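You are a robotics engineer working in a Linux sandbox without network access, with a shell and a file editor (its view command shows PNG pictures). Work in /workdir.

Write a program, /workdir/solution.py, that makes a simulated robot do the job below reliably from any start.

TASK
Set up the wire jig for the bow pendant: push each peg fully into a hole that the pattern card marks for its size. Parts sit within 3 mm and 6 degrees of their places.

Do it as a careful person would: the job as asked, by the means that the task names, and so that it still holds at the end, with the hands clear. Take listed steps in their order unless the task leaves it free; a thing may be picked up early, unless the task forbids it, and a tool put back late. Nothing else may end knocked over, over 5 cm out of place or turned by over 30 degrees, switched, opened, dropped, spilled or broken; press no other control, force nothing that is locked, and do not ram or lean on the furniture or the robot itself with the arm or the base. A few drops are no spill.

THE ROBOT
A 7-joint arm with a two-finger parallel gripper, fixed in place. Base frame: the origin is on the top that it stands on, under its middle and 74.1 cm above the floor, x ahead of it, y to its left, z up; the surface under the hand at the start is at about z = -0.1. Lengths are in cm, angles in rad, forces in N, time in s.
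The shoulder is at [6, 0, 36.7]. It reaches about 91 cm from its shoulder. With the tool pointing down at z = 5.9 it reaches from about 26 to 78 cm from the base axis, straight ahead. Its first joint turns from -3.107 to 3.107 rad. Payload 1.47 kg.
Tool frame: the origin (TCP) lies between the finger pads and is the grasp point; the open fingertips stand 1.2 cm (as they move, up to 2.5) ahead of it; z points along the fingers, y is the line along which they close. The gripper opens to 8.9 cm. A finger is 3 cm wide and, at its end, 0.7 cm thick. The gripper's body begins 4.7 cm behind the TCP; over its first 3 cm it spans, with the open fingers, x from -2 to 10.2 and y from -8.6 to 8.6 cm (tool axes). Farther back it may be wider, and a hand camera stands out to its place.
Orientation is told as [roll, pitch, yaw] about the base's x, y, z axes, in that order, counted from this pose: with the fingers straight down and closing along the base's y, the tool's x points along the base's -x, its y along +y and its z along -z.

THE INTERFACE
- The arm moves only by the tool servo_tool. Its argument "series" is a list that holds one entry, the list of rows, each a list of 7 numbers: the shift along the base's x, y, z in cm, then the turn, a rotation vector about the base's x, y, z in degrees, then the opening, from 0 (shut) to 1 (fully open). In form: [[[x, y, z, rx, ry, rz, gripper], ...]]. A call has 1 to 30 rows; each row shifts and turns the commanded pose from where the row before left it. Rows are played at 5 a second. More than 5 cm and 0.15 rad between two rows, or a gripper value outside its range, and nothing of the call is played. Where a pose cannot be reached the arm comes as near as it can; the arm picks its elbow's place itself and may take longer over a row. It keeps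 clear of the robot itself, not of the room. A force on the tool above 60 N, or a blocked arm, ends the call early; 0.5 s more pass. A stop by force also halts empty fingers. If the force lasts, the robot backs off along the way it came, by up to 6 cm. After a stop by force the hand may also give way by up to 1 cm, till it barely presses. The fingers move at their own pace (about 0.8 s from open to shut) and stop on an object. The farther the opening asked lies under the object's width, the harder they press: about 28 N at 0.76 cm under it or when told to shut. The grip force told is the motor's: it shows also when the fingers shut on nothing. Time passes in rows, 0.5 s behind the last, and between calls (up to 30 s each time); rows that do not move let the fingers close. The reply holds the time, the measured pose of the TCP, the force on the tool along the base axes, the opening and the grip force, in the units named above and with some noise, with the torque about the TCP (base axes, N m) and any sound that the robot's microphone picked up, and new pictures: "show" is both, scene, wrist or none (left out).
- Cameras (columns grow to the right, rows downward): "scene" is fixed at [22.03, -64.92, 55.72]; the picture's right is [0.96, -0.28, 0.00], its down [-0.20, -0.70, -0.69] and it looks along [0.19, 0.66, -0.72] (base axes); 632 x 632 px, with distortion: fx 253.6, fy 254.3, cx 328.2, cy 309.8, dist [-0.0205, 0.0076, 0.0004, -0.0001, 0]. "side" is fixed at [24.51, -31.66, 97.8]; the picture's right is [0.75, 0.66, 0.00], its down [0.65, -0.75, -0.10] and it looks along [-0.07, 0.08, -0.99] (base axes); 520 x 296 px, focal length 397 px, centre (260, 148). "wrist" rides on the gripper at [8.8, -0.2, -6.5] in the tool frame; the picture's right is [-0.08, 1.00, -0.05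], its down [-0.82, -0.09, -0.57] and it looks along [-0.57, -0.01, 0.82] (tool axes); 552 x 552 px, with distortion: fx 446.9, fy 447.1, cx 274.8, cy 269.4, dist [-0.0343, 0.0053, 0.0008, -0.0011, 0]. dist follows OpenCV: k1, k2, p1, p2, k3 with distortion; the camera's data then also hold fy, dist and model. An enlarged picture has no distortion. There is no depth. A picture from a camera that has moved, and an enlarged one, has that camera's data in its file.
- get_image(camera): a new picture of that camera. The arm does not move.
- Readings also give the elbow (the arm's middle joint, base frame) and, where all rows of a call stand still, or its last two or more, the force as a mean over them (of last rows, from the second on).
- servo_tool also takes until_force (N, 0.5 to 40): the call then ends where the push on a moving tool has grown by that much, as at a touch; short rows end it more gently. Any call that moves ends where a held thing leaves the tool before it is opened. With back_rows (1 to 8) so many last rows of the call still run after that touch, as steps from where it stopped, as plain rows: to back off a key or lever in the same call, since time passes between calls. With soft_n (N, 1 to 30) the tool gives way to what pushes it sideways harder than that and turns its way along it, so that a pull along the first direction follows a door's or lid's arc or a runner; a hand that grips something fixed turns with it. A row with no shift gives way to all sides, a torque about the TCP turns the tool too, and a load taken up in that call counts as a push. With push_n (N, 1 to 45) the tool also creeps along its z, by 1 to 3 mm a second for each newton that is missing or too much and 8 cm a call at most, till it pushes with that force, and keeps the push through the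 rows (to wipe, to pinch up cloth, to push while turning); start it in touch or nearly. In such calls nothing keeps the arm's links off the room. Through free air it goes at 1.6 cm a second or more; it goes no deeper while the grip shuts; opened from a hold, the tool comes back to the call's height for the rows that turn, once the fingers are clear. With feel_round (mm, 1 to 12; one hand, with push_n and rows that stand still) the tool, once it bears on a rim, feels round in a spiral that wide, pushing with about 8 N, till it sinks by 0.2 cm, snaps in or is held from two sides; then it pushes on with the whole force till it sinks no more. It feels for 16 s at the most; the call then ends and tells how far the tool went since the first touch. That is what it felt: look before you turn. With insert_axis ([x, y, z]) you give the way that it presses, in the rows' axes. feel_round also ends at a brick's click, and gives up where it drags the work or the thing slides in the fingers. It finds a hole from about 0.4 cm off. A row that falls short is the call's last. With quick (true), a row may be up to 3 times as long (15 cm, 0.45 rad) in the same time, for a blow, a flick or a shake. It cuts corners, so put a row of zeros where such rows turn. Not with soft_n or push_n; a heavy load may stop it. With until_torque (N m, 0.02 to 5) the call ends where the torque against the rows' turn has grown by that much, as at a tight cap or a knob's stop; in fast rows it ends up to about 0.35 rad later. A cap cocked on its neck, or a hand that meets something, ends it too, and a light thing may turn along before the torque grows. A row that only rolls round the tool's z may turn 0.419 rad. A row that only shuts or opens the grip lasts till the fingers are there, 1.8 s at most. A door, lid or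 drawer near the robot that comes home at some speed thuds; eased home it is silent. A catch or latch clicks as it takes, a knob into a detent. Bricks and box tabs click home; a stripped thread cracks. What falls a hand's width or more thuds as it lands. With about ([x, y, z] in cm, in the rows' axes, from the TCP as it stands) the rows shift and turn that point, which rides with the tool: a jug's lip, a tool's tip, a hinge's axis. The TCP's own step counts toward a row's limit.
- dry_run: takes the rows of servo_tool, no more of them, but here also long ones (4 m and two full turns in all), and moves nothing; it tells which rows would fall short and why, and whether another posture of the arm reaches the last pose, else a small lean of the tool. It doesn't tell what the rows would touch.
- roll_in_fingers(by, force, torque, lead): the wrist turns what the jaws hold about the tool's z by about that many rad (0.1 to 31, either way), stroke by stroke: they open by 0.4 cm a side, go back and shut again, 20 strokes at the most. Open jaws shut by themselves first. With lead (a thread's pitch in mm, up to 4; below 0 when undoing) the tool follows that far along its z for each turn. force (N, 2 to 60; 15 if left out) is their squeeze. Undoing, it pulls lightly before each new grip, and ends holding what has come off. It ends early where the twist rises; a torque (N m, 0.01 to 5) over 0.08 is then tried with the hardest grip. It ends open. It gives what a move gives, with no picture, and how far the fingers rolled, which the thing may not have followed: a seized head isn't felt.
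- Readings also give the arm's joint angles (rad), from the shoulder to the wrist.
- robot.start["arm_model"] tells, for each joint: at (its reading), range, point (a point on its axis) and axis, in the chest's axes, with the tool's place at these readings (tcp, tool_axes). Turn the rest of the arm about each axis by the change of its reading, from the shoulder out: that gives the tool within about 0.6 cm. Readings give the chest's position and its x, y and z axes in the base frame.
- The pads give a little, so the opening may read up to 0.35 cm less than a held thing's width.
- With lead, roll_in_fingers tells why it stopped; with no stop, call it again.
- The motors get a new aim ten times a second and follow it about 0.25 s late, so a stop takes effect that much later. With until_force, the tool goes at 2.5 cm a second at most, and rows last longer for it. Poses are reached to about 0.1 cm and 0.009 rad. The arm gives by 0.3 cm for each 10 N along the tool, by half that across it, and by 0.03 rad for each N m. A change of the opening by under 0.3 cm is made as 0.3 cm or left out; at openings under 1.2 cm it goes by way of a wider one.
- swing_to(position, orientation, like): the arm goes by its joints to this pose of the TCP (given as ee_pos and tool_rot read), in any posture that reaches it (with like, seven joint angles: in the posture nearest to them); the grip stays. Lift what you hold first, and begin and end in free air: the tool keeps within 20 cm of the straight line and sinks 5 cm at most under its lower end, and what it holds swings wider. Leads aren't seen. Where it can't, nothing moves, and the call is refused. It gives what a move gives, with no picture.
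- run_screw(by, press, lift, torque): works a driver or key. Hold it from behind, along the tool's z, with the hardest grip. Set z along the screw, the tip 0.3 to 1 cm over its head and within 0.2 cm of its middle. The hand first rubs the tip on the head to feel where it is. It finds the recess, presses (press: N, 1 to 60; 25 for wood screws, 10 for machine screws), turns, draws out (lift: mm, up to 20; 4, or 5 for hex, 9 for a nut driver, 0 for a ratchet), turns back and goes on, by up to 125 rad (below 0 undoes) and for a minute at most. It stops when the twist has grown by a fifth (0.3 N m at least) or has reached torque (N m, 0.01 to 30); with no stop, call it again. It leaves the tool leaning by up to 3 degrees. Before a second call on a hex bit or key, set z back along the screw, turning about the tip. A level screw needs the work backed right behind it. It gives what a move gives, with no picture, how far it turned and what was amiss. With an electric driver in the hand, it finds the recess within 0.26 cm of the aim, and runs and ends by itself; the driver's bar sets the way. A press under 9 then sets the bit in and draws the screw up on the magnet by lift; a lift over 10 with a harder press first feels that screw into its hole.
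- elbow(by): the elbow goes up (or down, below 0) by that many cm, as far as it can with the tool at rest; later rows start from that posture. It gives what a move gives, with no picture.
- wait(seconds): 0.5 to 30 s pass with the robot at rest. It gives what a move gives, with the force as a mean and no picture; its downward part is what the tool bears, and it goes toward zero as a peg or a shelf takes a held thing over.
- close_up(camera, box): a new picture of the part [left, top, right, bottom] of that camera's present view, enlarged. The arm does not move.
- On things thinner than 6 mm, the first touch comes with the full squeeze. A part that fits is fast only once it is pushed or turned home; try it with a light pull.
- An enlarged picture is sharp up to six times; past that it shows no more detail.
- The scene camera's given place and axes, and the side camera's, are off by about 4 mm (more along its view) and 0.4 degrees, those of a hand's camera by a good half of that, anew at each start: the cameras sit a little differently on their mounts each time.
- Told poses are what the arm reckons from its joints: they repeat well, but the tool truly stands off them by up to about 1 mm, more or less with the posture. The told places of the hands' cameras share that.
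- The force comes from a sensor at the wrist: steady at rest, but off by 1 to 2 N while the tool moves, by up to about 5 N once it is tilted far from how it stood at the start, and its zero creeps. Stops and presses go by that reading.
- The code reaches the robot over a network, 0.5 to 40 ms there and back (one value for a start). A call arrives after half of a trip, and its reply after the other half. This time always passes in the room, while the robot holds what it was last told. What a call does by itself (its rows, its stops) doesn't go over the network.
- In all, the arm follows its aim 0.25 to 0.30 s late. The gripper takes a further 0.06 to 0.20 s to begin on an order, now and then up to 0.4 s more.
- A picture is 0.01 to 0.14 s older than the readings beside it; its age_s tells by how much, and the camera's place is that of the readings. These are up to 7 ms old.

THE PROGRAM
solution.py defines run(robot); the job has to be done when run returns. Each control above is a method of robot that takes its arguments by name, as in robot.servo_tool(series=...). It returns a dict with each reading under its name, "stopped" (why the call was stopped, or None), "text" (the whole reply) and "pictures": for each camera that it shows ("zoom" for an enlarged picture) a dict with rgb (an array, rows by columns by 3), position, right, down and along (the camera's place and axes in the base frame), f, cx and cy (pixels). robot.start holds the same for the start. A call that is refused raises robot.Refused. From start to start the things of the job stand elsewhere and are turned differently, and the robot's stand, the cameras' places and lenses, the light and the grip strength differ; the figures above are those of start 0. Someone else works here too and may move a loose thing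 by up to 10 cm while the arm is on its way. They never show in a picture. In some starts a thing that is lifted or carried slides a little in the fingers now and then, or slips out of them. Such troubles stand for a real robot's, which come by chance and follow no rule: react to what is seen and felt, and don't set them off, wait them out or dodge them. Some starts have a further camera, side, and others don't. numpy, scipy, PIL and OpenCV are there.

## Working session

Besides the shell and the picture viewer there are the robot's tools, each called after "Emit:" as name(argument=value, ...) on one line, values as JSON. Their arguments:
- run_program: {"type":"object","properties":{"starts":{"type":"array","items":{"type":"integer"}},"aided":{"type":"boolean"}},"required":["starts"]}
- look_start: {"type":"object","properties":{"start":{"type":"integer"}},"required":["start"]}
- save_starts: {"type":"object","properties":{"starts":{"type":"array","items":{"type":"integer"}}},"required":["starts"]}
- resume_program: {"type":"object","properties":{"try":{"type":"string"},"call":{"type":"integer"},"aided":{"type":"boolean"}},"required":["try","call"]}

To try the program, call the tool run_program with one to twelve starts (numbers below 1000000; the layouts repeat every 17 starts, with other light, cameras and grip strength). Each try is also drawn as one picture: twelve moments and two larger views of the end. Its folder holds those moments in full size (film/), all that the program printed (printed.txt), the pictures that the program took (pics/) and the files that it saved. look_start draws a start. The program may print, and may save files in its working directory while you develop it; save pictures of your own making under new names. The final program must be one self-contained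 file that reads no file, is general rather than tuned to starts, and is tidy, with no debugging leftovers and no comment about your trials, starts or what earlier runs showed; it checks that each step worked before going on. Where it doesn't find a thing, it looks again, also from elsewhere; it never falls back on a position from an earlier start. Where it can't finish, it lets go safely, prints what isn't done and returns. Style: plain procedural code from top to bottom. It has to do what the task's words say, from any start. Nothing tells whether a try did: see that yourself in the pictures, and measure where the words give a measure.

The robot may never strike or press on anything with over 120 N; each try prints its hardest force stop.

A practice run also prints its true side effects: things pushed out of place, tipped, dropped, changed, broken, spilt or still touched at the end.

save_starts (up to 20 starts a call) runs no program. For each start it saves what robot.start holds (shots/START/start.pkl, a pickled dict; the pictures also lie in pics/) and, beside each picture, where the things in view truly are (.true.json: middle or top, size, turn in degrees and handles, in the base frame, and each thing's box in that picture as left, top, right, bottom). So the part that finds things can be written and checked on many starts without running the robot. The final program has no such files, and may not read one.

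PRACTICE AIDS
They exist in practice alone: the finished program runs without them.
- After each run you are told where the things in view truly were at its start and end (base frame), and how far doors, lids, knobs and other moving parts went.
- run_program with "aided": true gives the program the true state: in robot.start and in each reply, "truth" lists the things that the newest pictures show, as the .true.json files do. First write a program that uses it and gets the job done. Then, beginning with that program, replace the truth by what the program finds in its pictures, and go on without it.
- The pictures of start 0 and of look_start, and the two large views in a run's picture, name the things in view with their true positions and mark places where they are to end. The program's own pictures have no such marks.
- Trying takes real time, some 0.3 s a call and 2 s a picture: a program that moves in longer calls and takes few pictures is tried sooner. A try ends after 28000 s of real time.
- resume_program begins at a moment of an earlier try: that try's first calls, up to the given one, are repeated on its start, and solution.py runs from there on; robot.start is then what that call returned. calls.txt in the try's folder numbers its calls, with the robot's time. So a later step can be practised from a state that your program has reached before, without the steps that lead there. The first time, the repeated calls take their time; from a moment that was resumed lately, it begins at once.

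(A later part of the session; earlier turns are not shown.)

View /workdir/m.png

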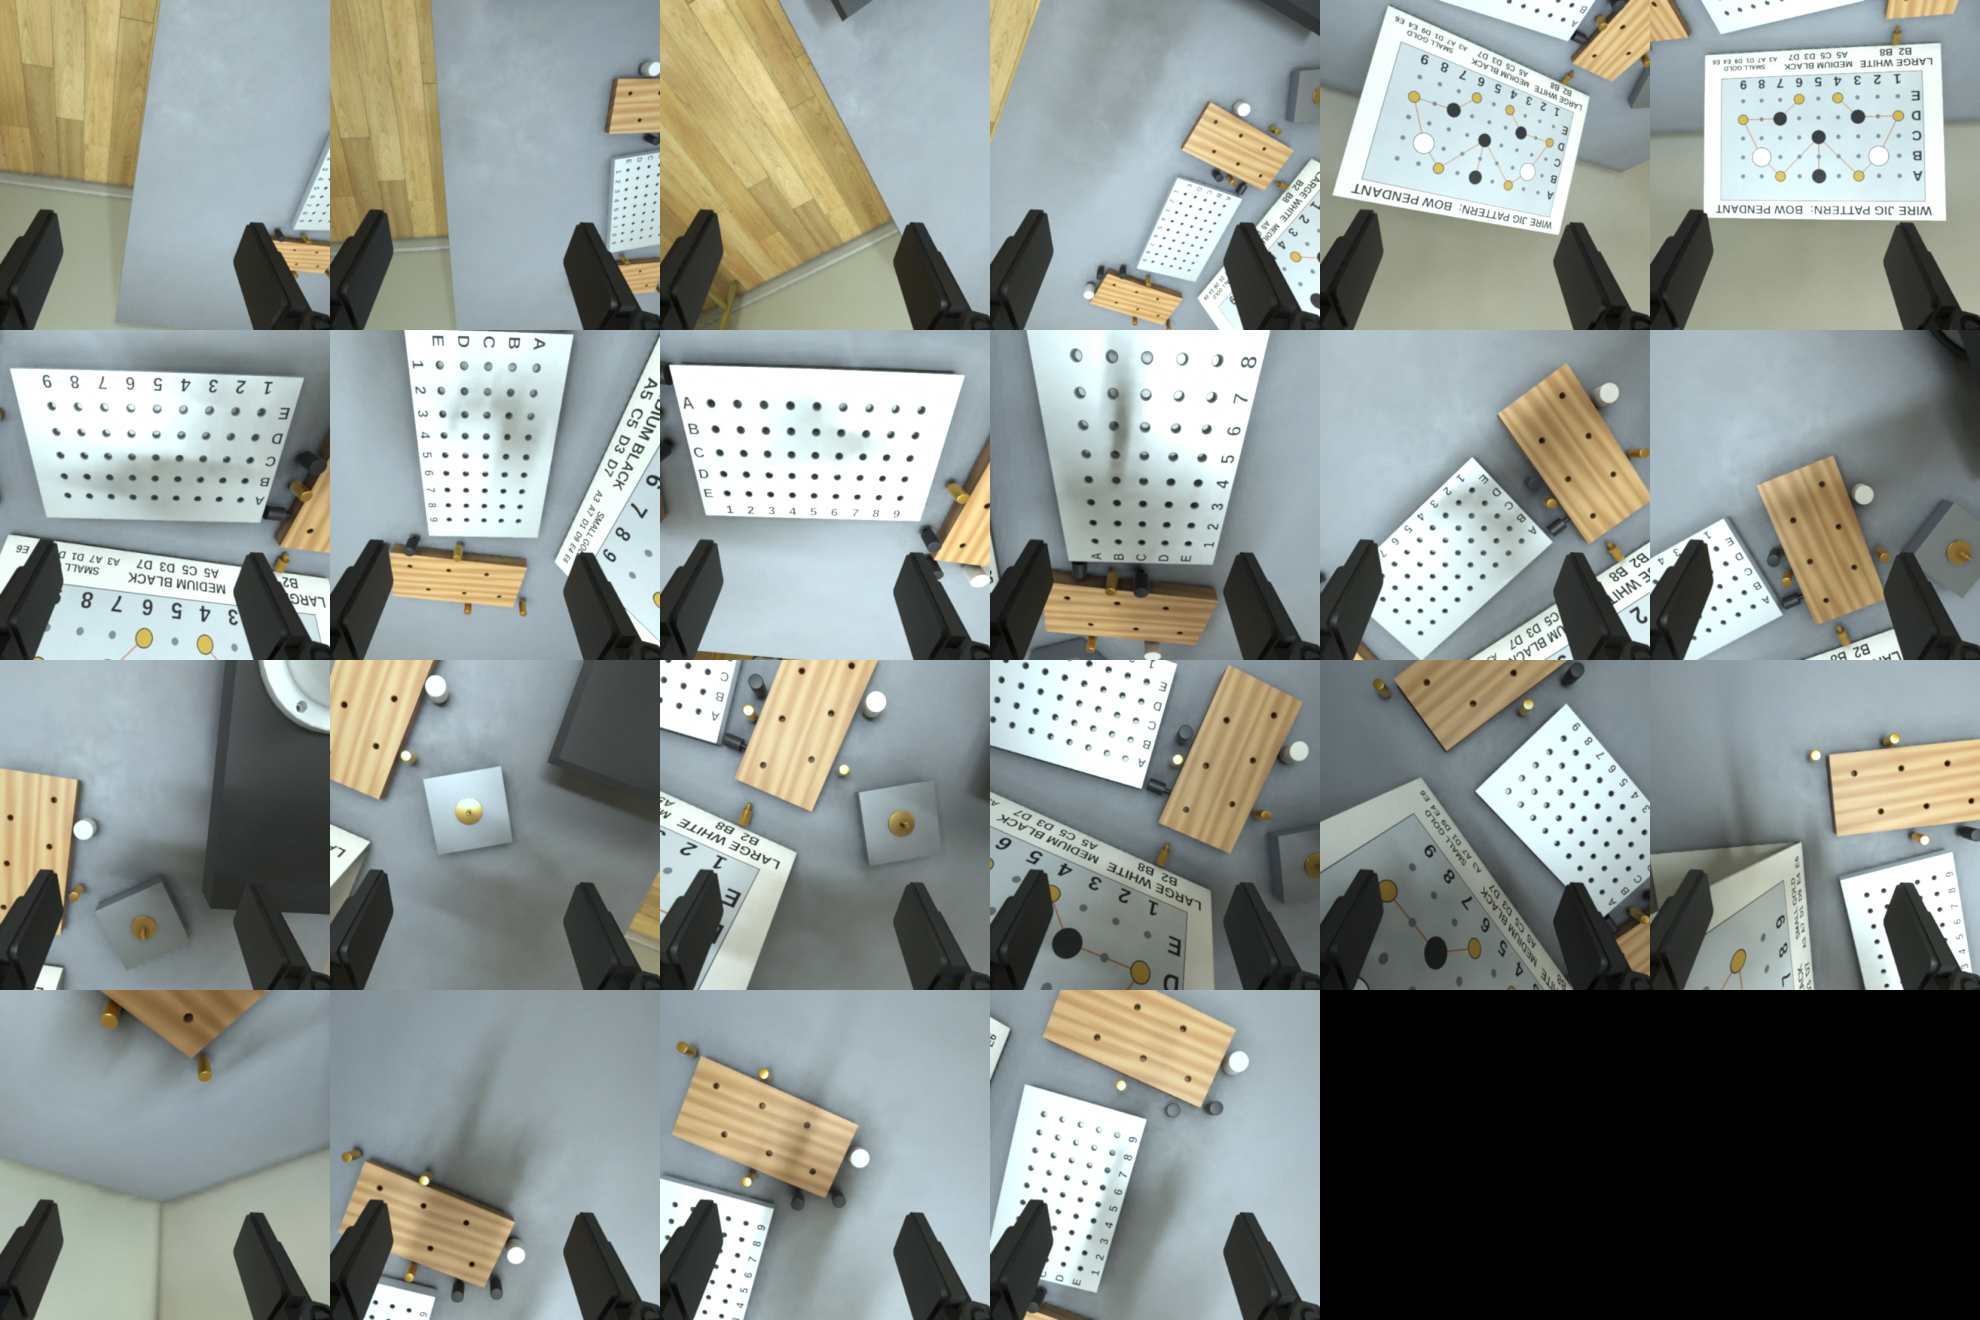

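Emit:
run_program(starts=[0,2,3,4,5,6,7,8,9,10,11,12], aided=true)

```text
start 0: the program ran to its end; ended at 75 s after 44 calls; force stops 0; side effects: none; picture: runs/006_start0/film.png
truly, at the start (base frame, cm): wire jig plate middle [29.6, -13.7, 0.7], turned -91.0 degrees; small peg middle [20.9, 8.9, 2.2], turned -37.0 degrees; medium peg middle [26.4, 13.1, 1.3], turned -143.0 degrees; small peg middle [22.2, 12.5, 1.3], turned 127.0 degrees; large peg middle [32.9, 14.0, 1.0], turned 4.0 degrees; small peg middle [23.4, -0.4, 0.5], turned 3.0 degrees; medium peg middle [39.4, 2.8, 0.7], turned 91.0 degrees; medium peg middle [26.3, -41.6, 1.3], turned -121.0 degrees; small peg middle [31.7, -41.3, 1.3], turned -38.0 degrees; large peg middle [15.0, -32.2, 1.0], turned -102.0 degrees; small peg middle [19.6, -38.5, 1.3], turned -76.0 degrees; medium peg middle [38.9, -40.7, 1.3], turned 35.0 degrees; small peg middle [40.5, -38.0, 1.3], turned -110.0 degrees; pattern card middle [52.8, -15.7, 13.2], turned -86.0 degrees; right peg block middle [29.6, -35.1, 0.8], turned -88.0 degrees; left peg block middle [27.8, 6.9, 0.8], turned -88.0 degrees
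truly, at the end (base frame, cm): wire jig plate middle [29.6, -13.7, 0.7], turned -91.0 degrees; small peg middle [20.9, 8.9, 2.2], turned -37.0 degrees; medium peg middle [26.4, 13.1, 1.3], turned -143.0 degrees; small peg middle [22.2, 12.5, 1.3], turned 127.0 degrees; large peg middle [32.9, 14.0, 1.0], turned 4.0 degrees; small peg middle [23.4, -0.4, 0.5], turned 3.0 degrees; medium peg middle [39.4, 2.8, 0.7], turned 91.0 degrees; medium peg middle [26.3, -41.6, 1.3], turned -121.0 degrees; small peg middle [31.7, -41.3, 1.3], turned -38.0 degrees; large peg middle [15.0, -32.2, 1.0], turned -102.0 degrees; small peg middle [19.6, -38.5, 1.3], turned -76.0 degrees; medium peg middle [38.9, -40.7, 1.3], turned 35.0 degrees; small peg middle [40.5, -38.0, 1.3], turned -110.0 degrees; right peg block middle [29.6, -35.1, 0.8], turned -88.0 degrees; pattern card middle [52.8, -15.7, 13.2], turned -86.0 degrees; left peg block middle [27.8, 6.9, 0.8], turned -88.0 degrees
[2] True [-0.83 -0.43  0.01  2.29  0.27  1.23  1.71]
[3] True [-0.05 -0.86 -0.03  2.6  -0.14  1.18 -2.65]
[4] True [-0.4  -0.21  0.    2.87 -0.34  0.58  2.25]
[5] True [-0.38 -0.39 -0.03  2.9  -0.02  0.63 -1.44]
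[6] True [-0.51 -0.21  0.    2.89  0.    0.46 -0.51]
[7] True [-0.62  0.02 -0.05  2.77  0.39  0.54  0.54]
[8] True [-0.42 -0.52 -0.04  2.9   0.22  1.11 -2.68]
[9] True [ 0.19 -0.51  0.01  2.89  0.3   1.09 -2.6 ]
[10] True [ 0.59 -0.16  0.03  2.61  0.38  0.99 -2.51]
[11] True [ 0.35  0.14  0.04  2.25  0.36  1.03 -2.46]
[12] True [ 0.17  0.05 -0.11  2.37  0.35  1.03 -2.52]
[13] True [-0.01 -0.04 -0.28  2.47  0.3   1.03 -2.58]
[14] True [-0.93  0.18  0.01  2.2   0.36  1.04 -2.46]
[15] True [-1.06  0.43  0.01  1.84  0.38  1.11 -2.32]
[16] True [-1.23  0.57  0.02  1.65  0.45  1.04 -2.  ]
[17] True [-1.47  0.47  0.01  1.8   0.41  1.08 -2.21]
[18] True [-1.46  0.19  0.03  2.19  0.36  1.04 -2.44]
[19] True [-1.35 -0.08  0.09  2.52  0.36  1.01 -2.55]
[19] done 47.99004125595093 2.921601311

start 2: the program ran to its end; ended at 66 s after 43 calls; force stops 0; side effects: none; picture: runs/006_start2/film.png
truly, at the start (base frame, cm): wire jig plate middle [27.9, -21.8, 0.7], turned -90.0 degrees; small peg middle [27.5, 8.2, 0.5], turned -171.0 degrees; medium peg middle [29.4, -8.1, 0.7], turned 4.0 degrees; small peg middle [36.7, -3.7, 1.3], turned -88.0 degrees; large peg middle [21.7, -6.7, 1.5], turned 179.0 degrees; small peg middle [25.3, 6.5, 1.3], turned -158.0 degrees; medium peg middle [31.8, -2.1, 2.2], turned -83.0 degrees; medium peg middle [19.0, -48.0, 1.3], turned -96.0 degrees; small peg middle [15.2, -38.7, 0.5], turned 91.0 degrees; large peg middle [32.8, -47.5, 1.3], turned 23.0 degrees; small peg middle [40.3, -45.4, 1.3], turned -143.0 degrees; medium peg middle [23.6, -35.7, 0.7], turned 177.0 degrees; small peg middle [39.8, -37.8, 1.3], turned 134.0 degrees; right peg block middle [28.8, -41.6, 0.8], turned -86.0 degrees
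truly, at the end (base frame, cm): wire jig plate middle [27.9, -21.8, 0.7], turned -90.0 degrees; small peg middle [27.5, 8.2, 0.5], turned -171.0 degrees; medium peg middle [29.4, -8.1, 0.7], turned 4.0 degrees; small peg middle [36.7, -3.7, 1.3], turned -88.0 degrees; large peg middle [21.7, -6.7, 1.5], turned 179.0 degrees; medium peg middle [31.8, -2.1, 2.2], turned -83.0 degrees; medium peg middle [19.0, -48.0, 1.3], turned -96.0 degrees; small peg middle [15.2, -38.7, 0.5], turned 91.0 degrees; large peg middle [32.8, -47.5, 1.3], turned 23.0 degrees; small peg middle [40.3, -45.4, 1.3], turned -143.0 degrees; medium peg middle [23.6, -35.7, 0.7], turned 177.0 degrees; small peg middle [39.8, -37.8, 1.3], turned 134.0 degrees; right peg block middle [28.8, -41.6, 0.8], turned -86.0 degrees; pattern card middle [51.4, -21.1, 13.1], turned -88.0 degrees; left peg block middle [24.6, -0.5, 0.8], turned -83.0 degrees
[2] True [-0.96 -0.47  0.02  2.34  0.26  1.19  1.85]
[3] True [-0.96 -0.47  0.02  2.34  0.26  1.19  1.85]
[4] True [-0.83 -0.16  0.01  2.86  0.01  0.44  2.3 ]
[5] True [-0.63 -0.35 -0.07  2.88 -0.04  0.61 -2.24]
[6] True [-0.83 -0.09  0.09  2.78  0.01  0.45 -0.75]
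[7] True [-0.86  0.02  0.09  2.82 -0.01  0.3   0.8 ]
[8] True [-0.38 -0.4   0.02  2.81 -0.15  1.11  2.87]
[9] True [ 0.15 -1.42  0.01  2.92 -0.16  1.53  0.94]
[10] True [ 0.91 -0.28  0.04  2.72 -0.14  1.09  2.87]
[11] True [ 0.7   0.07 -0.1   2.33 -0.18  1.1   2.81]
[12] True [ 0.21  0.06 -0.02  2.35 -0.14  1.11  2.89]
[13] True [ 0.02  0.03 -0.2   2.39 -0.18  1.1   2.82]
[14] True [-0.7   0.43 -0.05  1.84 -0.17  1.23  2.74]
[15] True [-0.75  0.6  -0.06  1.6  -0.34  1.17  2.25]
[16] True [-0.88  0.78 -0.09  1.33 -0.37  1.12  1.86]
[17] True [-1.09  0.72 -0.07  1.4  -0.34  1.21  2.14]
[18] True [-1.06  0.43 -0.06  1.86 -0.3   1.15  2.44]
[19] True [-0.94  0.15 -0.03  2.24 -0.28  1.08  2.61]
[19] done 41.33793497085571 2.235813874

start 3: the program ran to its end; ended at 70 s after 42 calls; force stops 0; side effects: none; picture: runs/006_start3/film.png
truly, at the start (base frame, cm): wire jig plate middle [31.5, -14.8, 0.1], turned -92.0 degrees; small peg middle [24.3, 8.4, 1.6], turned 107.0 degrees; medium peg middle [26.1, -1.0, 0.1], turned -3.0 degrees; small peg middle [26.5, 12.1, -0.1], turned 11.0 degrees; large peg middle [42.2, 5.9, 0.7], turned 18.0 degrees; small peg middle [35.2, 12.2, 0.7], turned 59.0 degrees; medium peg middle [34.1, -1.5, 0.1], turned 179.0 degrees; medium peg middle [41.0, -31.7, 0.7], turned -103.0 degrees; small peg middle [22.3, -30.3, 0.7], turned -86.0 degrees; large peg middle [20.1, -40.2, 0.7], turned -127.0 degrees; small peg middle [40.3, -37.1, 0.7], turned -119.0 degrees; medium peg middle [23.4, -60.7, 0.7], turned -71.0 degrees; small peg middle [38.9, -40.5, 0.7], turned 41.0 degrees; right peg block middle [29.8, -36.2, 0.2], turned -2.0 degrees
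truly, at the end (base frame, cm): wire jig plate middle [31.5, -14.8, 0.1], turned -92.0 degrees; small peg middle [24.3, 8.4, 1.6], turned 107.0 degrees; medium peg middle [26.1, -1.0, 0.1], turned -3.0 degrees; small peg middle [26.5, 12.1, -0.1], turned 11.0 degrees; large peg middle [42.2, 5.9, 0.7], turned 18.0 degrees; small peg middle [35.2, 12.2, 0.7], turned 59.0 degrees; medium peg middle [34.1, -1.5, 0.1], turned 179.0 degrees; medium peg middle [41.0, -31.7, 0.7], turned -103.0 degrees; small peg middle [22.3, -30.3, 0.7], turned -86.0 degrees; large peg middle [20.1, -40.2, 0.7], turned -127.0 degrees; small peg middle [40.3, -37.1, 0.7], turned -119.0 degrees; medium peg middle [23.4, -60.7, 0.7], turned -71.0 degrees; small peg middle [38.9, -40.5, 0.7], turned 41.0 degrees; right peg block middle [29.8, -36.2, 0.2], turned -2.0 degrees; pattern card middle [55.4, -15.7, 12.6], turned -94.0 degrees; left peg block middle [31.1, 5.8, 0.2], turned -92.0 degrees
[2] True [-0.68 -0.45  0.01  2.28  0.22  1.17  2.13]
[3] True [-0.03 -1.17 -0.03  2.9  -0.3   0.98 -2.54]
[4] True [-0.59 -0.15  0.06  2.85  0.01  0.45  2.6 ]
[5] True [-0.47 -0.35 -0.04  2.87 -0.02  0.62 -1.8 ]
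[6] True [-0.52 -0.2  -0.    2.89  0.01  0.45 -0.53]
[7] True [-0.5  -0.03  0.05  2.89  0.01  0.28  1.11]
[8] True [ 0.08 -0.24  0.04  2.7  -0.17  1.05  2.85]
[9] True [ 0.76 -0.24  0.04  2.71 -0.21  1.04  2.78]
[10] True [ 0.86  0.06  0.18  2.38 -0.24  1.07  2.77]
[11] True [ 0.79  0.29 -0.    2.08 -0.31  1.09  2.55]
[12] True [ 0.53  0.19 -0.02  2.22 -0.33  1.04  2.55]
[13] True [ 0.37  0.08 -0.17  2.37 -0.34  0.99  2.53]
[14] True [-0.39  0.29 -0.05  2.09 -0.36  1.03  2.4 ]
[15] True [-0.56  0.5  -0.07  1.77 -0.38  1.06  2.21]
[16] True [-0.75  0.69 -0.06  1.48 -0.39  1.11  2.02]
[17] True [-0.96  0.62 -0.07  1.59 -0.33  1.18  2.28]
[18] True [-0.88  0.37 -0.1   1.96 -0.25  1.14  2.56]
[19] True [-0.74  0.15 -0.04  2.26 -0.21  1.09  2.76]
[19] done 43.00161170959473 2.293043425

start 4: the program ran to its end; ended at 72 s after 47 calls; force stops 0; side effects: none; picture: runs/006_start4/film.png
truly, at the start (base frame, cm): wire jig plate middle [24.8, -30.0, 0.6], turned -88.0 degrees; small peg middle [31.1, -14.3, 1.2], turned 77.0 degrees; medium peg middle [24.3, -5.4, 2.1], turned -52.0 degrees; small peg middle [34.5, -1.5, 1.2], turned 127.0 degrees; large peg middle [21.6, -9.9, 2.1], turned -174.0 degrees; small peg middle [21.6, -13.9, 1.2], turned -175.0 degrees; medium peg middle [36.0, -9.2, 1.2], turned -20.0 degrees; medium peg middle [22.2, -43.5, 1.2], turned 159.0 degrees; small peg middle [32.8, -56.2, 1.2], turned -61.0 degrees; large peg middle [28.3, -43.3, 0.9], turned 1.0 degrees; small peg middle [18.6, -44.5, 1.2], turned 124.0 degrees; medium peg middle [14.0, -54.1, 1.2], turned -16.0 degrees; small peg middle [22.9, -55.8, 1.2], turned 153.0 degrees; pattern card middle [50.3, -38.2, 13.1], turned -87.0 degrees;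 left peg block middle [25.6, -7.7, 0.7], turned -90.0 degrees; brooch back middle [33.0, 8.4, 3.6], turned -127.0 degrees
truly, at the end (base frame, cm): wire jig plate middle [24.8, -30.0, 0.6], turned -88.0 degrees; small peg middle [31.1, -14.3, 1.2], turned 77.0 degrees; medium peg middle [24.3, -5.4, 2.1], turned -52.0 degrees; small peg middle [34.5, -1.5, 1.2], turned 127.0 degrees; large peg middle [21.6, -9.9, 2.1], turned -174.0 degrees; small peg middle [21.6, -13.9, 1.2], turned -175.0 degrees; medium peg middle [36.0, -9.2, 1.2], turned -20.0 degrees; medium peg middle [22.2, -43.5, 1.2], turned 159.0 degrees; small peg middle [32.8, -56.2, 1.2], turned -61.0 degrees; large peg middle [28.3, -43.3, 0.9], turned 1.0 degrees; small peg middle [18.6, -44.5, 1.2], turned 124.0 degrees; medium peg middle [14.0, -54.1, 1.2], turned -16.0 degrees; small peg middle [22.9, -55.8, 1.2], turned 153.0 degrees; right peg block middle [25.5, -49.7, 0.7], turned -90.0 degrees; pattern card middle [50.3, -38.2, 13.1], turned -87.0 degrees; left peg block middle [25.6, -7.7, 0.7], turned -90.0 degrees
[4] True [-1.1  -0.24 -0.03  2.15  0.26  1.2   1.66]
[5] True [-1.09 -0.45  0.    2.35  0.24  1.14  1.96]
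[6] True [-1.11  0.01  0.05  2.68  0.    0.46  2.08]
[7] True [-0.93 -0.21 -0.05  2.77 -0.02  0.58 -2.53]
[8] True [-0.98  0.02  0.02  2.66 -0.    0.46 -0.96]
[9] True [-0.99  0.14 -0.01  2.67 -0.    0.33  0.58]
[10] True [-0.92 -0.24  0.03  2.68 -0.14  1.08  2.87]
[11] True [-0.81 -0.46 -0.02  2.79  0.05  1.06  0.19]
[12] True [ 0.63 -1.44 -0.01  2.94 -0.08  1.46  0.36]
[13] True [ 0.58 -0.37  0.03  2.83 -0.48  0.88  2.27]
[14] True [ 0.12 -0.26  0.    2.74 -0.48  0.89  2.31]
[15] True [-0.3  -0.2  -0.01  2.69 -0.55  0.82  2.2 ]
[16] True [-0.75  0.28 -0.07  2.12 -0.54  0.8   1.93]
[17] True [-0.86  0.51 -0.08  1.81 -0.51  0.72  1.53]
[18] True [-1.07  0.72 -0.02  1.5  -0.42  0.67  1.05]
[19] True [-1.22  0.62 -0.07  1.66 -0.42  0.63  1.14]
[20] True [-1.11  0.5  -0.09  1.79 -0.44  0.95  1.96]
[21] True [-0.98  0.28 -0.11  2.09 -0.39  1.    2.3 ]
[21] done 46.72679376602173 2.394411271

start 5: the program ran to its end; ended at 102 s after 68 calls; force stops 0; side effects: none; picture: runs/006_start5/film.png
truly, at the start (base frame, cm): wire jig plate middle [48.6, 30.5, 0.1], turned 176.0 degrees; small peg middle [20.4, 26.5, 0.7], turned 115.0 degrees; medium peg middle [36.7, 34.6, 0.7], turned 130.0 degrees; small peg middle [24.6, 33.8, 1.6], turned -37.0 degrees; large peg middle [34.3, 38.8, 0.4], turned -87.0 degrees; small peg middle [33.1, 29.8, 0.7], turned -53.0 degrees; medium peg middle [27.9, 39.9, 0.7], turned -52.0 degrees; medium peg middle [75.0, 20.2, 0.1], turned -87.0 degrees; small peg middle [62.0, 23.6, 0.7], turned -129.0 degrees; large peg middle [74.4, 24.2, 0.7], turned 40.0 degrees; small peg middle [63.8, 16.4, -0.1], turned 177.0 degrees; medium peg middle [62.9, 39.4, 0.7], turned 95.0 degrees; small peg middle [63.2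, 27.6, 0.7], turned -125.0 degrees; left peg block middle [26.6, 29.8, 0.2], turned -3.0 degrees
truly, at the end (base frame, cm): wire jig plate middle [48.6, 30.5, 0.1], turned 176.0 degrees; small peg middle [20.4, 26.5, 0.7], turned 115.0 degrees; medium peg middle [36.7, 34.6, 0.7], turned 130.0 degrees; small peg middle [24.6, 33.8, 1.6], turned -37.0 degrees; large peg middle [34.3, 38.8, 0.4], turned -87.0 degrees; small peg middle [33.1, 29.8, 0.7], turned -53.0 degrees; medium peg middle [27.9, 39.9, 0.7], turned -52.0 degrees; medium peg middle [75.0, 20.2, 0.1], turned -87.0 degrees; small peg middle [62.0, 23.6, 0.7], turned -129.0 degrees; large peg middle [74.4, 24.2, 0.7], turned 40.0 degrees; small peg middle [63.8, 16.4, -0.1], turned 177.0 degrees; medium peg middle [62.9, 39.4, 0.7], turned 95.0 degrees; small peg middle [63.2, 27.6, 0.7], turned -125.0 degrees; right peg block middle [68.6, 27.9, 0.2], turned -3.0 degrees; pattern card middle [47.1, 53.5, 12.7], turned 1.0 degrees; left peg block middle [26.6, 29.8, 0.2], turned -3.0 degrees
[10] True [0.52 0.32 0.   1.5  0.25 1.27 1.75]
[11] True [ 0.64 -0.04  0.02  1.98  0.18  1.01  2.41]
[12] True [ 0.6   0.42 -0.01  2.08  0.    0.64  2.17]
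[13] True [ 0.68  0.31 -0.01  2.12  0.01  0.7  -2.48]
[14] True [ 0.63  0.49  0.01  1.96 -0.01  0.69 -0.92]
[15] True [ 0.63  0.53 -0.02  2.03  0.02  0.58  0.6 ]
[16] True [ 0.85  0.25 -0.03  2.11 -0.19  1.14  2.77]
[17] True [ 0.98 -0.02  0.12  2.46 -0.2   1.06  2.8 ]
[18] True [ 1.49 -0.12  0.07  2.57 -0.23  1.04  2.76]
[19] True [ 1.53  0.29  0.01  2.05 -0.23  1.15  2.72]
[20] True [ 1.28  0.43 -0.01  1.84 -0.22  1.22  2.69]
[21] True [ 1.03  0.56 -0.02  1.65 -0.21  1.29  2.68]
[22] True [ 0.79  0.89 -0.06  1.14 -0.37  1.24  1.94]
[23] True [ 0.61  0.96 -0.01  1.07 -0.39  0.88  1.08]
[24] True [ 0.36  0.95 -0.04  1.02  0.18  0.96  2.61]
[25] True [ 0.34  1.08 -0.03  0.89 -0.26  0.85  0.73]
[26] True [ 0.48  1.01 -0.04  0.93 -0.37  1.31  1.88]
[27] True [ 0.61  0.73 -0.06  1.39 -0.31  1.26  2.26]
[27] done 59.47903656959534 2.40465088

start 6: the program ran to its end; ended at 68 s after 44 calls; force stops 0; side effects: none; picture: runs/006_start6/film.png
truly, at the start (base frame, cm): wire jig plate middle [53.1, 21.9, 0.3], turned -1.0 degrees; small peg middle [29.0, 15.3, 1.8], turned 142.0 degrees; medium peg middle [25.9, 32.4, 1.0], turned 79.0 degrees; small peg middle [25.5, 26.7, 1.0], turned 108.0 degrees; large peg middle [34.3, 33.2, 0.6], turned 177.0 degrees; small peg middle [34.1, 23.1, 1.8], turned -47.0 degrees; medium peg middle [24.9, 13.5, 1.0], turned -163.0 degrees; medium peg middle [66.8, 25.9, 1.0], turned 175.0 degrees; small peg middle [74.7, 32.1, 1.0], turned 115.0 degrees; large peg middle [66.6, 10.7, 1.0], turned 157.0 degrees; medium peg middle [79.8, 26.0, 1.0], turned -102.0 degrees; small peg middle [70.7, 32.8, 1.0], turned -13.0 degrees; brooch back middle [13.6, 30.3, 3.2], turned 55.0 degrees; steel bench block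 middle [13.6, 30.3, 1.0], turned 55.0 degrees; left peg block middle [31.7, 21.9, 0.4], turned -3.0 degrees
truly, at the end (base frame, cm): wire jig plate middle [53.1, 21.9, 0.3], turned -1.0 degrees; small peg middle [29.0, 15.3, 1.8], turned 142.0 degrees; medium peg middle [25.9, 32.4, 1.0], turned 79.0 degrees; small peg middle [25.5, 26.7, 1.0], turned 108.0 degrees; large peg middle [34.3, 33.2, 0.6], turned 177.0 degrees; medium peg middle [24.9, 13.5, 1.0], turned -163.0 degrees; medium peg middle [66.8, 25.9, 1.0], turned 175.0 degrees; small peg middle [74.7, 32.1, 1.0], turned 115.0 degrees; large peg middle [66.6, 10.7, 1.0], turned 157.0 degrees; small peg middle [72.6, 10.9, 0.1], turned -2.0 degrees; medium peg middle [79.8, 26.0, 1.0], turned -102.0 degrees; small peg middle [70.7, 32.8, 1.0], turned -13.0 degrees; right peg block middle [73.3, 21.6, 0.4], turned 179.0 degrees; pattern card middle [62.1, 45.9, 12.8], turned -2.0 degrees; left peg block middle [31.7, 21.9, 0.4], turned -3.0 degrees
[4] True [ 0.22  0.32 -0.    1.54  0.51  1.34  1.4 ]
[5] True [ 0.3  -0.21  0.04  2.23  0.53  0.9   1.9 ]
[6] True [0.29 0.36 0.04 2.15 0.41 0.58 1.57]
[7] True [ 0.51  0.16 -0.02  2.38 -0.29  0.4  -2.39]
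[8] True [ 0.59  0.52 -0.05  1.85 -0.24  0.91 -0.87]
[9] True [0.39 0.61 0.   1.79 0.11 0.98 0.32]
[10] True [ 0.18  0.35  0.04  1.97  0.18  1.19 -2.75]
[11] True [ 0.18 -0.    0.07  2.44  0.22  1.07 -2.77]
[12] True [ 0.54 -0.28  0.    2.72  0.24  1.06 -2.75]
[13] True [ 0.87  0.1   0.05  2.32  0.27  1.07 -2.65]
[14] True [ 0.64  0.31  0.04  2.03  0.27  1.13 -2.61]
[15] True [ 0.49  0.5  -0.03  1.75  0.29  1.22 -2.57]
[16] True [ 0.19  0.78  0.04  1.33  0.42  1.09 -1.82]
[17] True [ 0.21  0.96  0.04  1.06  0.39  0.96 -1.28]
[18] True [ 0.34  1.19 -0.02  0.69 -0.02  0.85  0.08]
[19] True [ 0.2   0.96 -0.01  1.11 -0.11  0.68  0.27]
[20] True [ 0.21  0.54 -0.02  1.85 -0.18  0.36  0.35]
[21] True [ 0.29  0.25 -0.03  2.29 -0.42  0.24  0.65]
[21] done 45.55310273170471 2.353503438

start 7: the program ran to its end; ended at 59 s after 42 calls; force stops 0; side effects: none; picture: runs/006_start7/film.png
truly, at the start (base frame, cm): wire jig plate middle [31.4, -35.6, -0.2], turned 168.0 degrees; small peg middle [55.3, -29.4, 1.2], turned 110.0 degrees; medium peg middle [54.9, -34.6, 1.2], turned -164.0 degrees; small peg middle [57.6, -40.0, 0.4], turned -167.0 degrees; large peg middle [46.4, -38.5, 0.4], turned -26.0 degrees; small peg middle [45.6, -44.6, 0.4], turned -162.0 degrees; medium peg middle [59.1, -32.8, 0.4], turned 117.0 degrees; medium peg middle [14.5, -21.2, 0.4], turned 31.0 degrees; small peg middle [4.3, -40.7, 0.4], turned -4.0 degrees; large peg middle [8.5, -42.9, 0.4], turned 65.0 degrees; small peg middle [15.3, -44.0, 0.4], turned 154.0 degrees; medium peg middle [16.9, -29.7, 0.4], turned -136.0 degrees; small peg middle [4.8, -28.9, 0.4], turned 141.0 degrees; pattern card middle [25.7, -57.8, 12.3], turned 173.0 degrees; right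 peg block middle [10.7, -32.4, -0.1], turned 175.0 degrees
truly, at the end (base frame, cm): wire jig plate middle [31.4, -35.6, -0.2], turned 168.0 degrees; small peg middle [55.3, -29.4, 1.2], turned 110.0 degrees; medium peg middle [54.9, -34.6, 1.2], turned -164.0 degrees; small peg middle [57.6, -40.0, 0.4], turned -167.0 degrees; large peg middle [46.4, -38.5, 0.4], turned -26.0 degrees; small peg middle [45.6, -44.6, 0.4], turned -162.0 degrees; medium peg middle [59.1, -32.8, 0.4], turned 117.0 degrees; medium peg middle [14.5, -21.2, 0.4], turned 31.0 degrees; small peg middle [4.3, -40.7, 0.4], turned -4.0 degrees; large peg middle [8.5, -42.9, 0.4], turned 65.0 degrees; small peg middle [15.3, -44.0, 0.4], turned 154.0 degrees; medium peg middle [16.9, -29.7, 0.4], turned -136.0 degrees; small peg middle [4.8, -28.9, 0.4], turned 141.0 degrees; right peg block middle [10.7, -32.4, -0.1], turned 175.0 degrees; left peg block middle [52.6, -35.7, -0.1], turned 175.0 degrees; pattern card middle [25.7, -57.8, 12.3], turned 173.0 degrees
[3] True [-0.84 -0.51 -0.07  2.55 -0.5   0.76 -2.16]
[4] True [-0.66 -0.01 -0.01  2.02 -0.56  1.12 -1.47]
[5] True [-0.77  0.16 -0.11  2.52 -0.55  0.38 -1.68]
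[6] True [-0.87  0.14 -0.07  2.34  0.02  0.66 -0.7 ]
[7] True [-0.86  0.21 -0.07  2.39  0.03  0.54  0.87]
[8] True [-0.86  0.37 -0.05  2.29  0.04  0.48  2.46]
[9] True [-0.4   0.41 -0.02  1.93 -0.44  1.    2.22]
[10] True [-0.34  0.65  0.02  1.55 -0.46  1.07  2.02]
[11] True [-0.36  0.81  0.01  1.33 -0.49  0.92  1.51]
[12] True [-0.54  0.95 -0.01  1.1  -0.42  0.92  1.25]
[13] True [-0.59  0.81 -0.02  1.31 -0.46  1.04  1.73]
[14] True [-0.61  0.66 -0.06  1.54 -0.37  1.13  2.15]
[15] True [-0.97  0.35 -0.07  2.   -0.29  1.1   2.54]
[16] True [-1.24  0.28 -0.07  2.11 -0.3   1.06  2.54]
[17] True [-1.51  0.19 -0.09  2.23 -0.32  1.02  2.53]
[18] True [-1.45 -0.23 -0.08  2.71 -0.34  0.99  2.64]
[19] True [-0.96 -0.24 -0.01  2.72 -0.31  0.99  2.64]
[20] True [-0.83  0.03  0.1   2.43 -0.31  1.01  2.62]
[20] done 41.03821873664856 2.378155565

start 8: the program ran to its end; ended at 63 s after 47 calls; force stops 0; side effects: none; picture: runs/006_start8/film.png
truly, at the start (base frame, cm): wire jig plate middle [25.6, 34.1, 0.1], turned -79.0 degrees; small peg middle [35.6, 64.5, 0.7], turned 57.0 degrees; medium peg middle [30.1, 52.2, 0.7], turned 136.0 degrees; small peg middle [23.0, 63.5, 0.7], turned 67.0 degrees; large peg middle [21.4, 54.9, 1.5], turned 135.0 degrees; small peg middle [23.0, 51.0, 0.7], turned 113.0 degrees; medium peg middle [37.2, 58.1, 0.1], turned -86.0 degrees; medium peg middle [35.8, 9.8, 0.7], turned 13.0 degrees; small peg middle [33.2, 22.0, -0.1], turned 18.0 degrees; large peg middle [39.9, 10.3, 0.7], turned -36.0 degrees; small peg middle [15.9, 16.9, -0.1], turned 94.0 degrees; medium peg middle [18.3, 10.7, 0.7], turned -177.0 degrees; small peg middle [40.5, 16.4, 0.7], turned -178.0 degrees; right peg block middle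 [29.2, 15.7, 0.2], turned 95.0 degrees
truly, at the end (base frame, cm): wire jig plate middle [25.6, 34.1, 0.1], turned -79.0 degrees; small peg middle [35.6, 64.5, 0.7], turned 57.0 degrees; medium peg middle [30.1, 52.2, 0.7], turned 136.0 degrees; small peg middle [23.0, 63.5, 0.7], turned 67.0 degrees; large peg middle [21.4, 54.9, 1.5], turned 135.0 degrees; small peg middle [23.0, 51.0, 0.7], turned 113.0 degrees; medium peg middle [37.2, 58.1, 0.1], turned -86.0 degrees; medium peg middle [35.8, 9.8, 0.7], turned 13.0 degrees; small peg middle [33.2, 22.0, -0.1], turned 18.0 degrees; large peg middle [39.9, 10.3, 0.7], turned -36.0 degrees; small peg middle [15.9, 16.9, -0.1], turned 94.0 degrees; medium peg middle [18.3, 10.7, 0.7], turned -177.0 degrees; small peg middle [40.5, 16.4, 0.7], turned -178.0 degrees; right peg block middle [29.2, 15.7, 0.2], turned 95.0 degrees; pattern card middle [50.5, 42.3, 12.6], turned -86.0 degrees; left peg block middle [25.1, 57.5, 0.2], turned -84.0 degrees
[0] swing stopped the arm was blocked; the commanded pose is now the measured one
[4] True [ 1.08 -0.72 -0.01  2.67 -0.36  0.79 -2.39]
[5] True [ 1.29 -0.2   0.04  2.2  -0.54  1.08 -1.57]
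[6] True [ 1.17  0.04 -0.05  2.65 -0.61  0.33 -1.71]
[7] True [ 1.21  0.25 -0.04  2.17 -0.18  0.93 -0.55]
[8] True [0.92 0.23 0.01 2.31 0.21 0.81 0.5 ]
[9] True [1.04 0.17 0.06 2.63 0.82 0.22 1.61]
[10] True [ 1.18 -0.08  0.04  2.67  0.84  0.31 -1.38]
[11] True [ 1.22  0.24  0.1   2.26  0.65  0.43 -1.35]
[12] True [ 1.29  0.55  0.07  1.79  0.46  0.55 -1.12]
[13] True [ 1.2   0.68 -0.01  1.58  0.44  0.6  -0.98]
[14] True [ 0.94  0.64  0.03  1.59  0.49  0.89 -1.7 ]
[15] True [ 0.79  0.48  0.06  1.82  0.44  0.97 -2.05]
[16] True [ 0.37  0.2   0.03  2.21  0.37  1.01 -2.46]
[17] True [ 0.06  0.17  0.01  2.25  0.35  1.02 -2.52]
[18] True [-0.27  0.14  0.    2.29  0.32  1.03 -2.58]
[19] True [-0.45 -0.22 -0.03  2.69  0.24  1.02 -2.73]
[20] True [ 0.1  -0.33 -0.01  2.79  0.27  1.03 -2.7 ]
[21] True [ 0.59 -0.04  0.06  2.51  0.28  1.02 -2.68]
[21] done 40.36107397079468 2.223951533

start 9: the program ran to its end; ended at 49 s after 40 calls; force stops 0; side effects: none; picture: runs/006_start9/film.png
truly, at the start (base frame, cm): wire jig plate middle [31.2, 24.6, 0.5], turned 91.0 degrees; small peg middle [21.4, 51.3, 1.1], turned -22.0 degrees; medium peg middle [31.5, 40.2, 1.1], turned 5.0 degrees; small peg middle [34.0, 52.6, 1.1], turned 102.0 degrees; large peg middle [19.8, 43.1, 2.0], turned -10.0 degrees; small peg middle [20.9, 39.6, 1.1], turned 24.0 degrees; medium peg middle [29.5, 52.1, 1.1], turned -55.0 degrees; medium peg middle [36.9, 9.4, 1.1], turned 174.0 degrees; small peg middle [25.6, 5.9, 2.0], turned 123.0 degrees; large peg middle [30.8, 6.4, 2.0], turned -144.0 degrees; small peg middle [28.6, -2.5, 1.1], turned -62.0 degrees; medium peg middle [20.4, 8.6, 1.1], turned -110.0 degrees; small peg middle [34.1, -1.9, 1.1], turned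 -145.0 degrees; pattern card middle [51.2, 19.2, 13.1], turned -85.0 degrees; right peg block middle [27.1, 3.8, 0.6], turned -85.0 degrees
truly, at the end (base frame, cm): wire jig plate middle [31.2, 24.6, 0.5], turned 91.0 degrees; small peg middle [21.4, 51.3, 1.1], turned -22.0 degrees; medium peg middle [31.5, 40.2, 1.1], turned 5.0 degrees; small peg middle [34.0, 52.6, 1.1], turned 102.0 degrees; large peg middle [19.8, 43.1, 2.0], turned -10.0 degrees; small peg middle [20.9, 39.6, 1.1], turned 24.0 degrees; medium peg middle [29.5, 52.1, 1.1], turned -55.0 degrees; medium peg middle [36.9, 9.4, 1.1], turned 174.0 degrees; small peg middle [25.6, 5.9, 2.0], turned 123.0 degrees; large peg middle [30.8, 6.4, 2.0], turned -144.0 degrees; small peg middle [28.6, -2.5, 1.1], turned -62.0 degrees; medium peg middle [20.4, 8.6, 1.1], turned -110.0 degrees; small peg middle [34.1, -1.9, 1.1], turned -145.0 degrees; right peg block middle [27.1, 3.8, 0.6], turned -85.0 degrees; pattern card middle [51.2, 19.2, 13.1], turned -85.0 degrees; left peg block middle [23.5, 45.7, 0.6], turned -85.0 degrees
[2] True [ 0.74 -0.55 -0.01  2.42 -0.13  1.06 -2.62]
[3] True [ 0.85 -0.4   0.    2.29 -0.21  1.1  -2.2 ]
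[4] True [ 0.87  0.02 -0.05  2.65 -0.    0.47 -2.32]
[5] True [ 0.82 -0.02 -0.04  2.55  0.    0.6  -0.78]
[6] True [ 0.75 -0.01 -0.02  2.69 -0.    0.46  0.73]
[7] True [ 0.86  0.12 -0.03  2.68  0.    0.33  2.4 ]
[8] True [ 1.36  0.15  0.02  2.27 -0.4   0.99  2.43]
[9] True [ 1.49  0.39 -0.01  1.93 -0.42  1.03  2.27]
[10] True [ 1.49  0.67 -0.01  1.51 -0.44  1.08  1.98]
[11] True [ 1.3   0.77 -0.05  1.35 -0.43  1.04  1.74]
[12] True [ 1.19  0.63 -0.02  1.56 -0.4   1.14  2.15]
[13] True [ 1.1   0.37 -0.01  1.95 -0.38  1.07  2.35]
[14] True [ 0.72  0.   -0.05  2.45 -0.38  0.98  2.5 ]
[15] True [ 0.53 -0.03 -0.2   2.49 -0.41  0.95  2.45]
[16] True [ 0.04 -0.06 -0.06  2.53 -0.44  0.93  2.39]
[17] True [-0.06 -0.46 -0.01  2.89 -0.36  1.02  2.52]
[18] True [ 0.37 -0.47  0.04  2.88 -0.14  1.11  2.85]
[19] True [ 0.85 -0.25  0.05  2.69 -0.17  1.07  2.83]
[19] done 35.730573415756226 2.248437603

start 10: the program ran to its end; ended at 55 s after 40 calls; force stops 0; side effects: none; picture: runs/006_start10/film.png
truly, at the start (base frame, cm): wire jig plate middle [31.5, -27.3, 0.0], turned -86.0 degrees; small peg middle [39.3, -2.0, 0.6], turned -135.0 degrees; medium peg middle [34.8, -1.4, 0.6], turned -7.0 degrees; small peg middle [42.2, -6.9, 0.6], turned -123.0 degrees; large peg middle [27.9, -1.1, 0.6], turned -52.0 degrees; small peg middle [32.2, -9.7, 1.5], turned 95.0 degrees; medium peg middle [30.7, -13.6, 0.6], turned -167.0 degrees; medium peg middle [31.9, -55.7, 0.6], turned 103.0 degrees; small peg middle [40.4, -51.4, 0.6], turned 113.0 degrees; large peg middle [37.9, -55.2, 0.6], turned 163.0 degrees; small peg middle [39.5, -43.6, 0.6], turned -98.0 degrees; medium peg middle [28.6, -55.5, 0.6], turned -83.0 degrees; small peg middle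 [33.4, -42.9, 0.6], turned -103.0 degrees; right peg block middle [29.9, -49.4, 0.1], turned -91.0 degrees; pattern card middle [54.8, -36.0, 12.5], turned -87.0 degrees
truly, at the end (base frame, cm): wire jig plate middle [31.5, -27.3, 0.0], turned -86.0 degrees; small peg middle [39.3, -2.0, 0.6], turned -135.0 degrees; medium peg middle [34.8, -1.4, 0.6], turned -7.0 degrees; small peg middle [42.2, -6.9, 0.6], turned -123.0 degrees; large peg middle [27.9, -1.1, 0.6], turned -52.0 degrees; small peg middle [32.2, -9.7, 1.5], turned 95.0 degrees; medium peg middle [30.7, -13.6, 0.6], turned -167.0 degrees; medium peg middle [31.9, -55.7, 0.6], turned 103.0 degrees; small peg middle [40.4, -51.4, 0.6], turned 113.0 degrees; large peg middle [37.9, -55.2, 0.6], turned 163.0 degrees; small peg middle [39.5, -43.6, 0.6], turned -98.0 degrees; medium peg middle [28.6, -55.5, 0.6], turned -83.0 degrees; small peg middle [33.4, -42.9, 0.6], turned -103.0 degrees; right peg block middle [29.9, -49.4, 0.1], turned -91.0 degrees; pattern card middle [54.8, -36.0, 12.5], turned -87.0 degrees; left peg block middle [30.9, -7.4, 0.1], turned -91.0 degrees
[2] True [-0.96 -0.22  0.02  2.15  0.26  1.13  1.84]
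[3] True [-0.87 -0.41  0.01  2.33  0.22  1.07  2.19]
[4] True [-0.89  0.07  0.04  2.62 -0.01  0.45  2.29]
[5] True [-0.71 -0.1  -0.07  2.68 -0.01  0.56 -2.33]
[6] True [-0.7   0.1  -0.09  2.58  0.02  0.46 -0.8 ]
[7] True [-0.72  0.2  -0.08  2.61  0.05  0.34  0.73]
[8] True [-0.56 -0.16  0.04  2.63 -0.22  1.03  2.77]
[9] True [ 0.01 -0.48  0.03  2.91 -0.19  1.08  2.77]
[10] True [ 0.67 -0.34 -0.    2.8  -0.17  1.06  2.87]
[11] True [ 0.51  0.1  -0.1   2.33 -0.15  1.09  2.85]
[12] True [ 0.08  0.13 -0.03  2.29 -0.2   1.08  2.79]
[13] True [-0.25  0.17 -0.04  2.24 -0.23  1.09  2.73]
[14] True [-0.63  0.55 -0.07  1.7  -0.32  1.15  2.36]
[15] True [-0.75  0.8  -0.04  1.3  -0.38  1.19  2.01]
[16] True [-0.92  0.88  0.    1.21 -0.46  0.94  1.43]
[17] True [-1.07  0.84 -0.02  1.24 -0.44  1.08  1.74]
[18] True [-1.    0.54 -0.04  1.73 -0.43  1.02  2.09]
[19] True [-0.87  0.27 -0.03  2.13 -0.45  0.95  2.28]
[19] done 39.468466997146606 2.274191572

start 11: the program ran to its end; ended at 65 s after 38 calls; force stops 0; side effects: none; picture: runs/006_start11/film.png
truly, at the start (base frame, cm): wire jig plate middle [29.3, -14.2, 0.4], turned -92.0 degrees; small peg middle [26.4, 0.3, 1.0], turned -96.0 degrees; medium peg middle [22.3, 12.5, 1.0], turned 165.0 degrees; small peg middle [30.3, 13.1, 1.0], turned -138.0 degrees; large peg middle [23.4, 4.0, 1.9], turned -151.0 degrees; small peg middle [38.3, 5.2, 1.0], turned 129.0 degrees; medium peg middle [36.4, 12.9, 1.0], turned 150.0 degrees; medium peg middle [41.2, -40.7, 1.0], turned -136.0 degrees; small peg middle [31.2, -41.9, 1.0], turned -15.0 degrees; large peg middle [42.8, -29.9, 0.7], turned 100.0 degrees; small peg middle [19.2, -30.3, 1.0], turned 99.0 degrees; medium peg middle [18.1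, -38.4, 1.0], turned 125.0 degrees; small peg middle [28.6, -28.0, 0.2], turned 176.0 degrees; brooch back middle [33.8, 22.7, 3.1], turned -107.0 degrees; steel bench block middle [33.8, 22.7, 0.9], turned -107.0 degrees; pattern card middle [52.8, -12.5, 12.8], turned -86.0 degrees
truly, at the end (base frame, cm): wire jig plate middle [29.3, -14.2, 0.4], turned -92.0 degrees; small peg middle [26.4, 0.3, 1.0], turned -96.0 degrees; medium peg middle [22.3, 12.5, 1.0], turned 165.0 degrees; small peg middle [30.3, 13.1, 1.0], turned -138.0 degrees; large peg middle [23.4, 4.0, 1.9], turned -151.0 degrees; small peg middle [38.3, 5.2, 1.0], turned 129.0 degrees; medium peg middle [36.4, 12.9, 1.0], turned 150.0 degrees; medium peg middle [41.2, -40.7, 1.0], turned -136.0 degrees; small peg middle [31.2, -41.9, 1.0], turned -15.0 degrees; large peg middle [42.8, -29.9, 0.7], turned 100.0 degrees; small peg middle [19.2, -30.3, 1.0], turned 99.0 degrees; medium peg middle [18.1, -38.4, 1.0], turned 125.0 degrees; small peg middle [28.6, -28.0, 0.2], turned 176.0 degrees; right peg block middle [30.8, -34.0, 0.5], turned -87.0 degrees; pattern card middle [52.8, -12.5, 12.8], turned -86.0 degrees; left peg block middle [27.3, 6.5, 0.5], turned -87.0 degrees
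[0] False [-1.9   0.79  2.38  2.47 -0.53  1.33 -2.36]
[0] False [-1.9   0.79  2.38  2.47 -0.53  1.33 -2.36]
[1] True [-0.45 -0.16  0.02  2.83 -0.21  0.64  2.63]
[2] True [-0.37 -0.34 -0.02  2.89 -0.02  0.59 -1.69]
[3] True [-0.62 -0.14  0.07  2.85  0.02  0.43 -0.57]
[4] True [-0.77 -0.02 -0.04  2.73  0.3   0.63  0.5 ]
[5] True [-0.38 -0.48 -0.03  2.89  0.26  1.07 -2.65]
[6] True [ 0.25 -0.47  0.01  2.89  0.33  1.04 -2.57]
[7] True [ 0.63 -0.12  0.03  2.59  0.39  0.97 -2.49]
[8] True [ 0.38  0.17  0.04  2.23  0.37  1.01 -2.44]
[9] True [ 0.2   0.08 -0.11  2.35  0.37  1.01 -2.52]
[10] True [ 0.01 -0.01 -0.28  2.45  0.33  1.01 -2.59]
[11] True [-0.9   0.23 -0.01  2.16  0.37  1.04 -2.45]
[12] True [-1.06  0.48  0.01  1.79  0.38  1.11 -2.31]
[13] True [-1.23  0.64  0.02  1.56  0.44  1.07 -1.98]
[14] True [-1.45  0.52  0.    1.73  0.41  1.09 -2.2 ]
[15] True [-1.44  0.23  0.03  2.15  0.37  1.03 -2.43]
[16] True [-1.33 -0.04  0.09  2.49  0.37  0.99 -2.52]
[16] done 44.84771490097046 5.533954714

start 12: the program ran to its end; ended at 59 s after 40 calls; force stops 0; side effects: none; picture: runs/006_start12/film.png
truly, at the start (base frame, cm): wire jig plate middle [27.9, -28.7, 0.4], turned -100.0 degrees; small peg middle [38.4, -14.4, 1.0], turned 162.0 degrees; medium peg middle [33.4, -1.9, 1.0], turned 158.0 degrees; small peg middle [28.7, -1.5, 0.2], turned -178.0 degrees; large peg middle [24.6, -1.0, 1.0], turned -99.0 degrees; small peg middle [37.9, -10.6, 0.2], turned -92.0 degrees; medium peg middle [39.4, -1.8, 1.0], turned -61.0 degrees; medium peg middle [22.4, -42.7, 1.0], turned -170.0 degrees; small peg middle [37.3, -48.7, 1.0], turned 5.0 degrees; large peg middle [11.0, -44.5, 0.7], turned -115.0 degrees; small peg middle [27.5, -43.0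, 1.0], turned 51.0 degrees; medium peg middle [19.6, -55.0, 1.0], turned 112.0 degrees; small peg middle [29.4, -56.1, 1.0], turned -111.0 degrees; right peg block middle [25.9, -49.3, 0.5], turned -93.0 degrees; pattern card middle [51.8, -27.5, 12.8], turned -91.0 degrees
truly, at the end (base frame, cm): wire jig plate middle [27.9, -28.7, 0.4], turned -100.0 degrees; small peg middle [38.4, -14.4, 1.0], turned 162.0 degrees; medium peg middle [33.4, -1.9, 1.0], turned 158.0 degrees; small peg middle [28.7, -1.5, 0.2], turned -178.0 degrees; large peg middle [24.6, -1.0, 1.0], turned -99.0 degrees; small peg middle [37.9, -10.6, 0.2], turned -92.0 degrees; medium peg middle [39.4, -1.8, 1.0], turned -61.0 degrees; medium peg middle [22.4, -42.7, 1.0], turned -170.0 degrees; small peg middle [37.3, -48.7, 1.0], turned 5.0 degrees; large peg middle [11.0, -44.5, 0.7], turned -115.0 degrees; small peg middle [27.5, -43.0, 1.0], turned 51.0 degrees; medium peg middle [19.6, -55.0, 1.0], turned 112.0 degrees; small peg middle [29.4, -56.1, 1.0], turned -111.0 degrees; right peg block middle [25.9, -49.3, 0.5], turned -93.0 degrees; pattern card middle [51.8, -27.5, 12.8], turned -91.0 degrees; left peg block middle [26.5, -9.0, 0.5], turned -92.0 degrees
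[2] True [-1.23 -0.54 -0.01  2.52  0.55  1.06  1.66]
[3] True [-0.84 -0.5   0.01  2.32  0.15  1.11  2.52]
[4] True [-0.87 -0.03 -0.04  2.68  0.01  0.5   2.24]
[5] True [-0.79 -0.13 -0.07  2.63 -0.01  0.63 -2.42]
[6] True [-0.84  0.03 -0.09  2.61 -0.    0.51 -0.93]
[7] True [-0.94  0.08  0.02  2.71 -0.    0.35  0.65]
[8] True [-0.45 -0.18  0.01  2.62 -0.18  1.08  2.82]
[9] True [ 0.13 -0.37  0.03  2.78 -0.14  1.11  2.86]
[10] True [ 0.65 -0.19  0.    2.62 -0.17  1.09  2.86]
[11] True [ 0.37  0.2  -0.01  2.16 -0.18  1.16  2.81]
[12] True [ 0.1   0.12 -0.02  2.28 -0.29  1.08  2.62]
[13] True [-0.2   0.1  -0.04  2.3  -0.31  1.06  2.57]
[14] True [-0.78  0.41  0.02  1.88 -0.39  1.11  2.35]
[15] True [-0.87  0.57 -0.02  1.66 -0.45  1.03  1.98]
[16] True [-1.04  0.69 -0.04  1.49 -0.46  0.9   1.57]
[17] True [-1.18  0.65 -0.06  1.52 -0.42  1.04  1.88]
[18] True [-1.12  0.42 -0.03  1.88 -0.41  1.06  2.23]
[19] True [-0.98  0.19  0.02  2.2  -0.39  1.03  2.42]
[19] done 39.9399733543396 2.330687374
```

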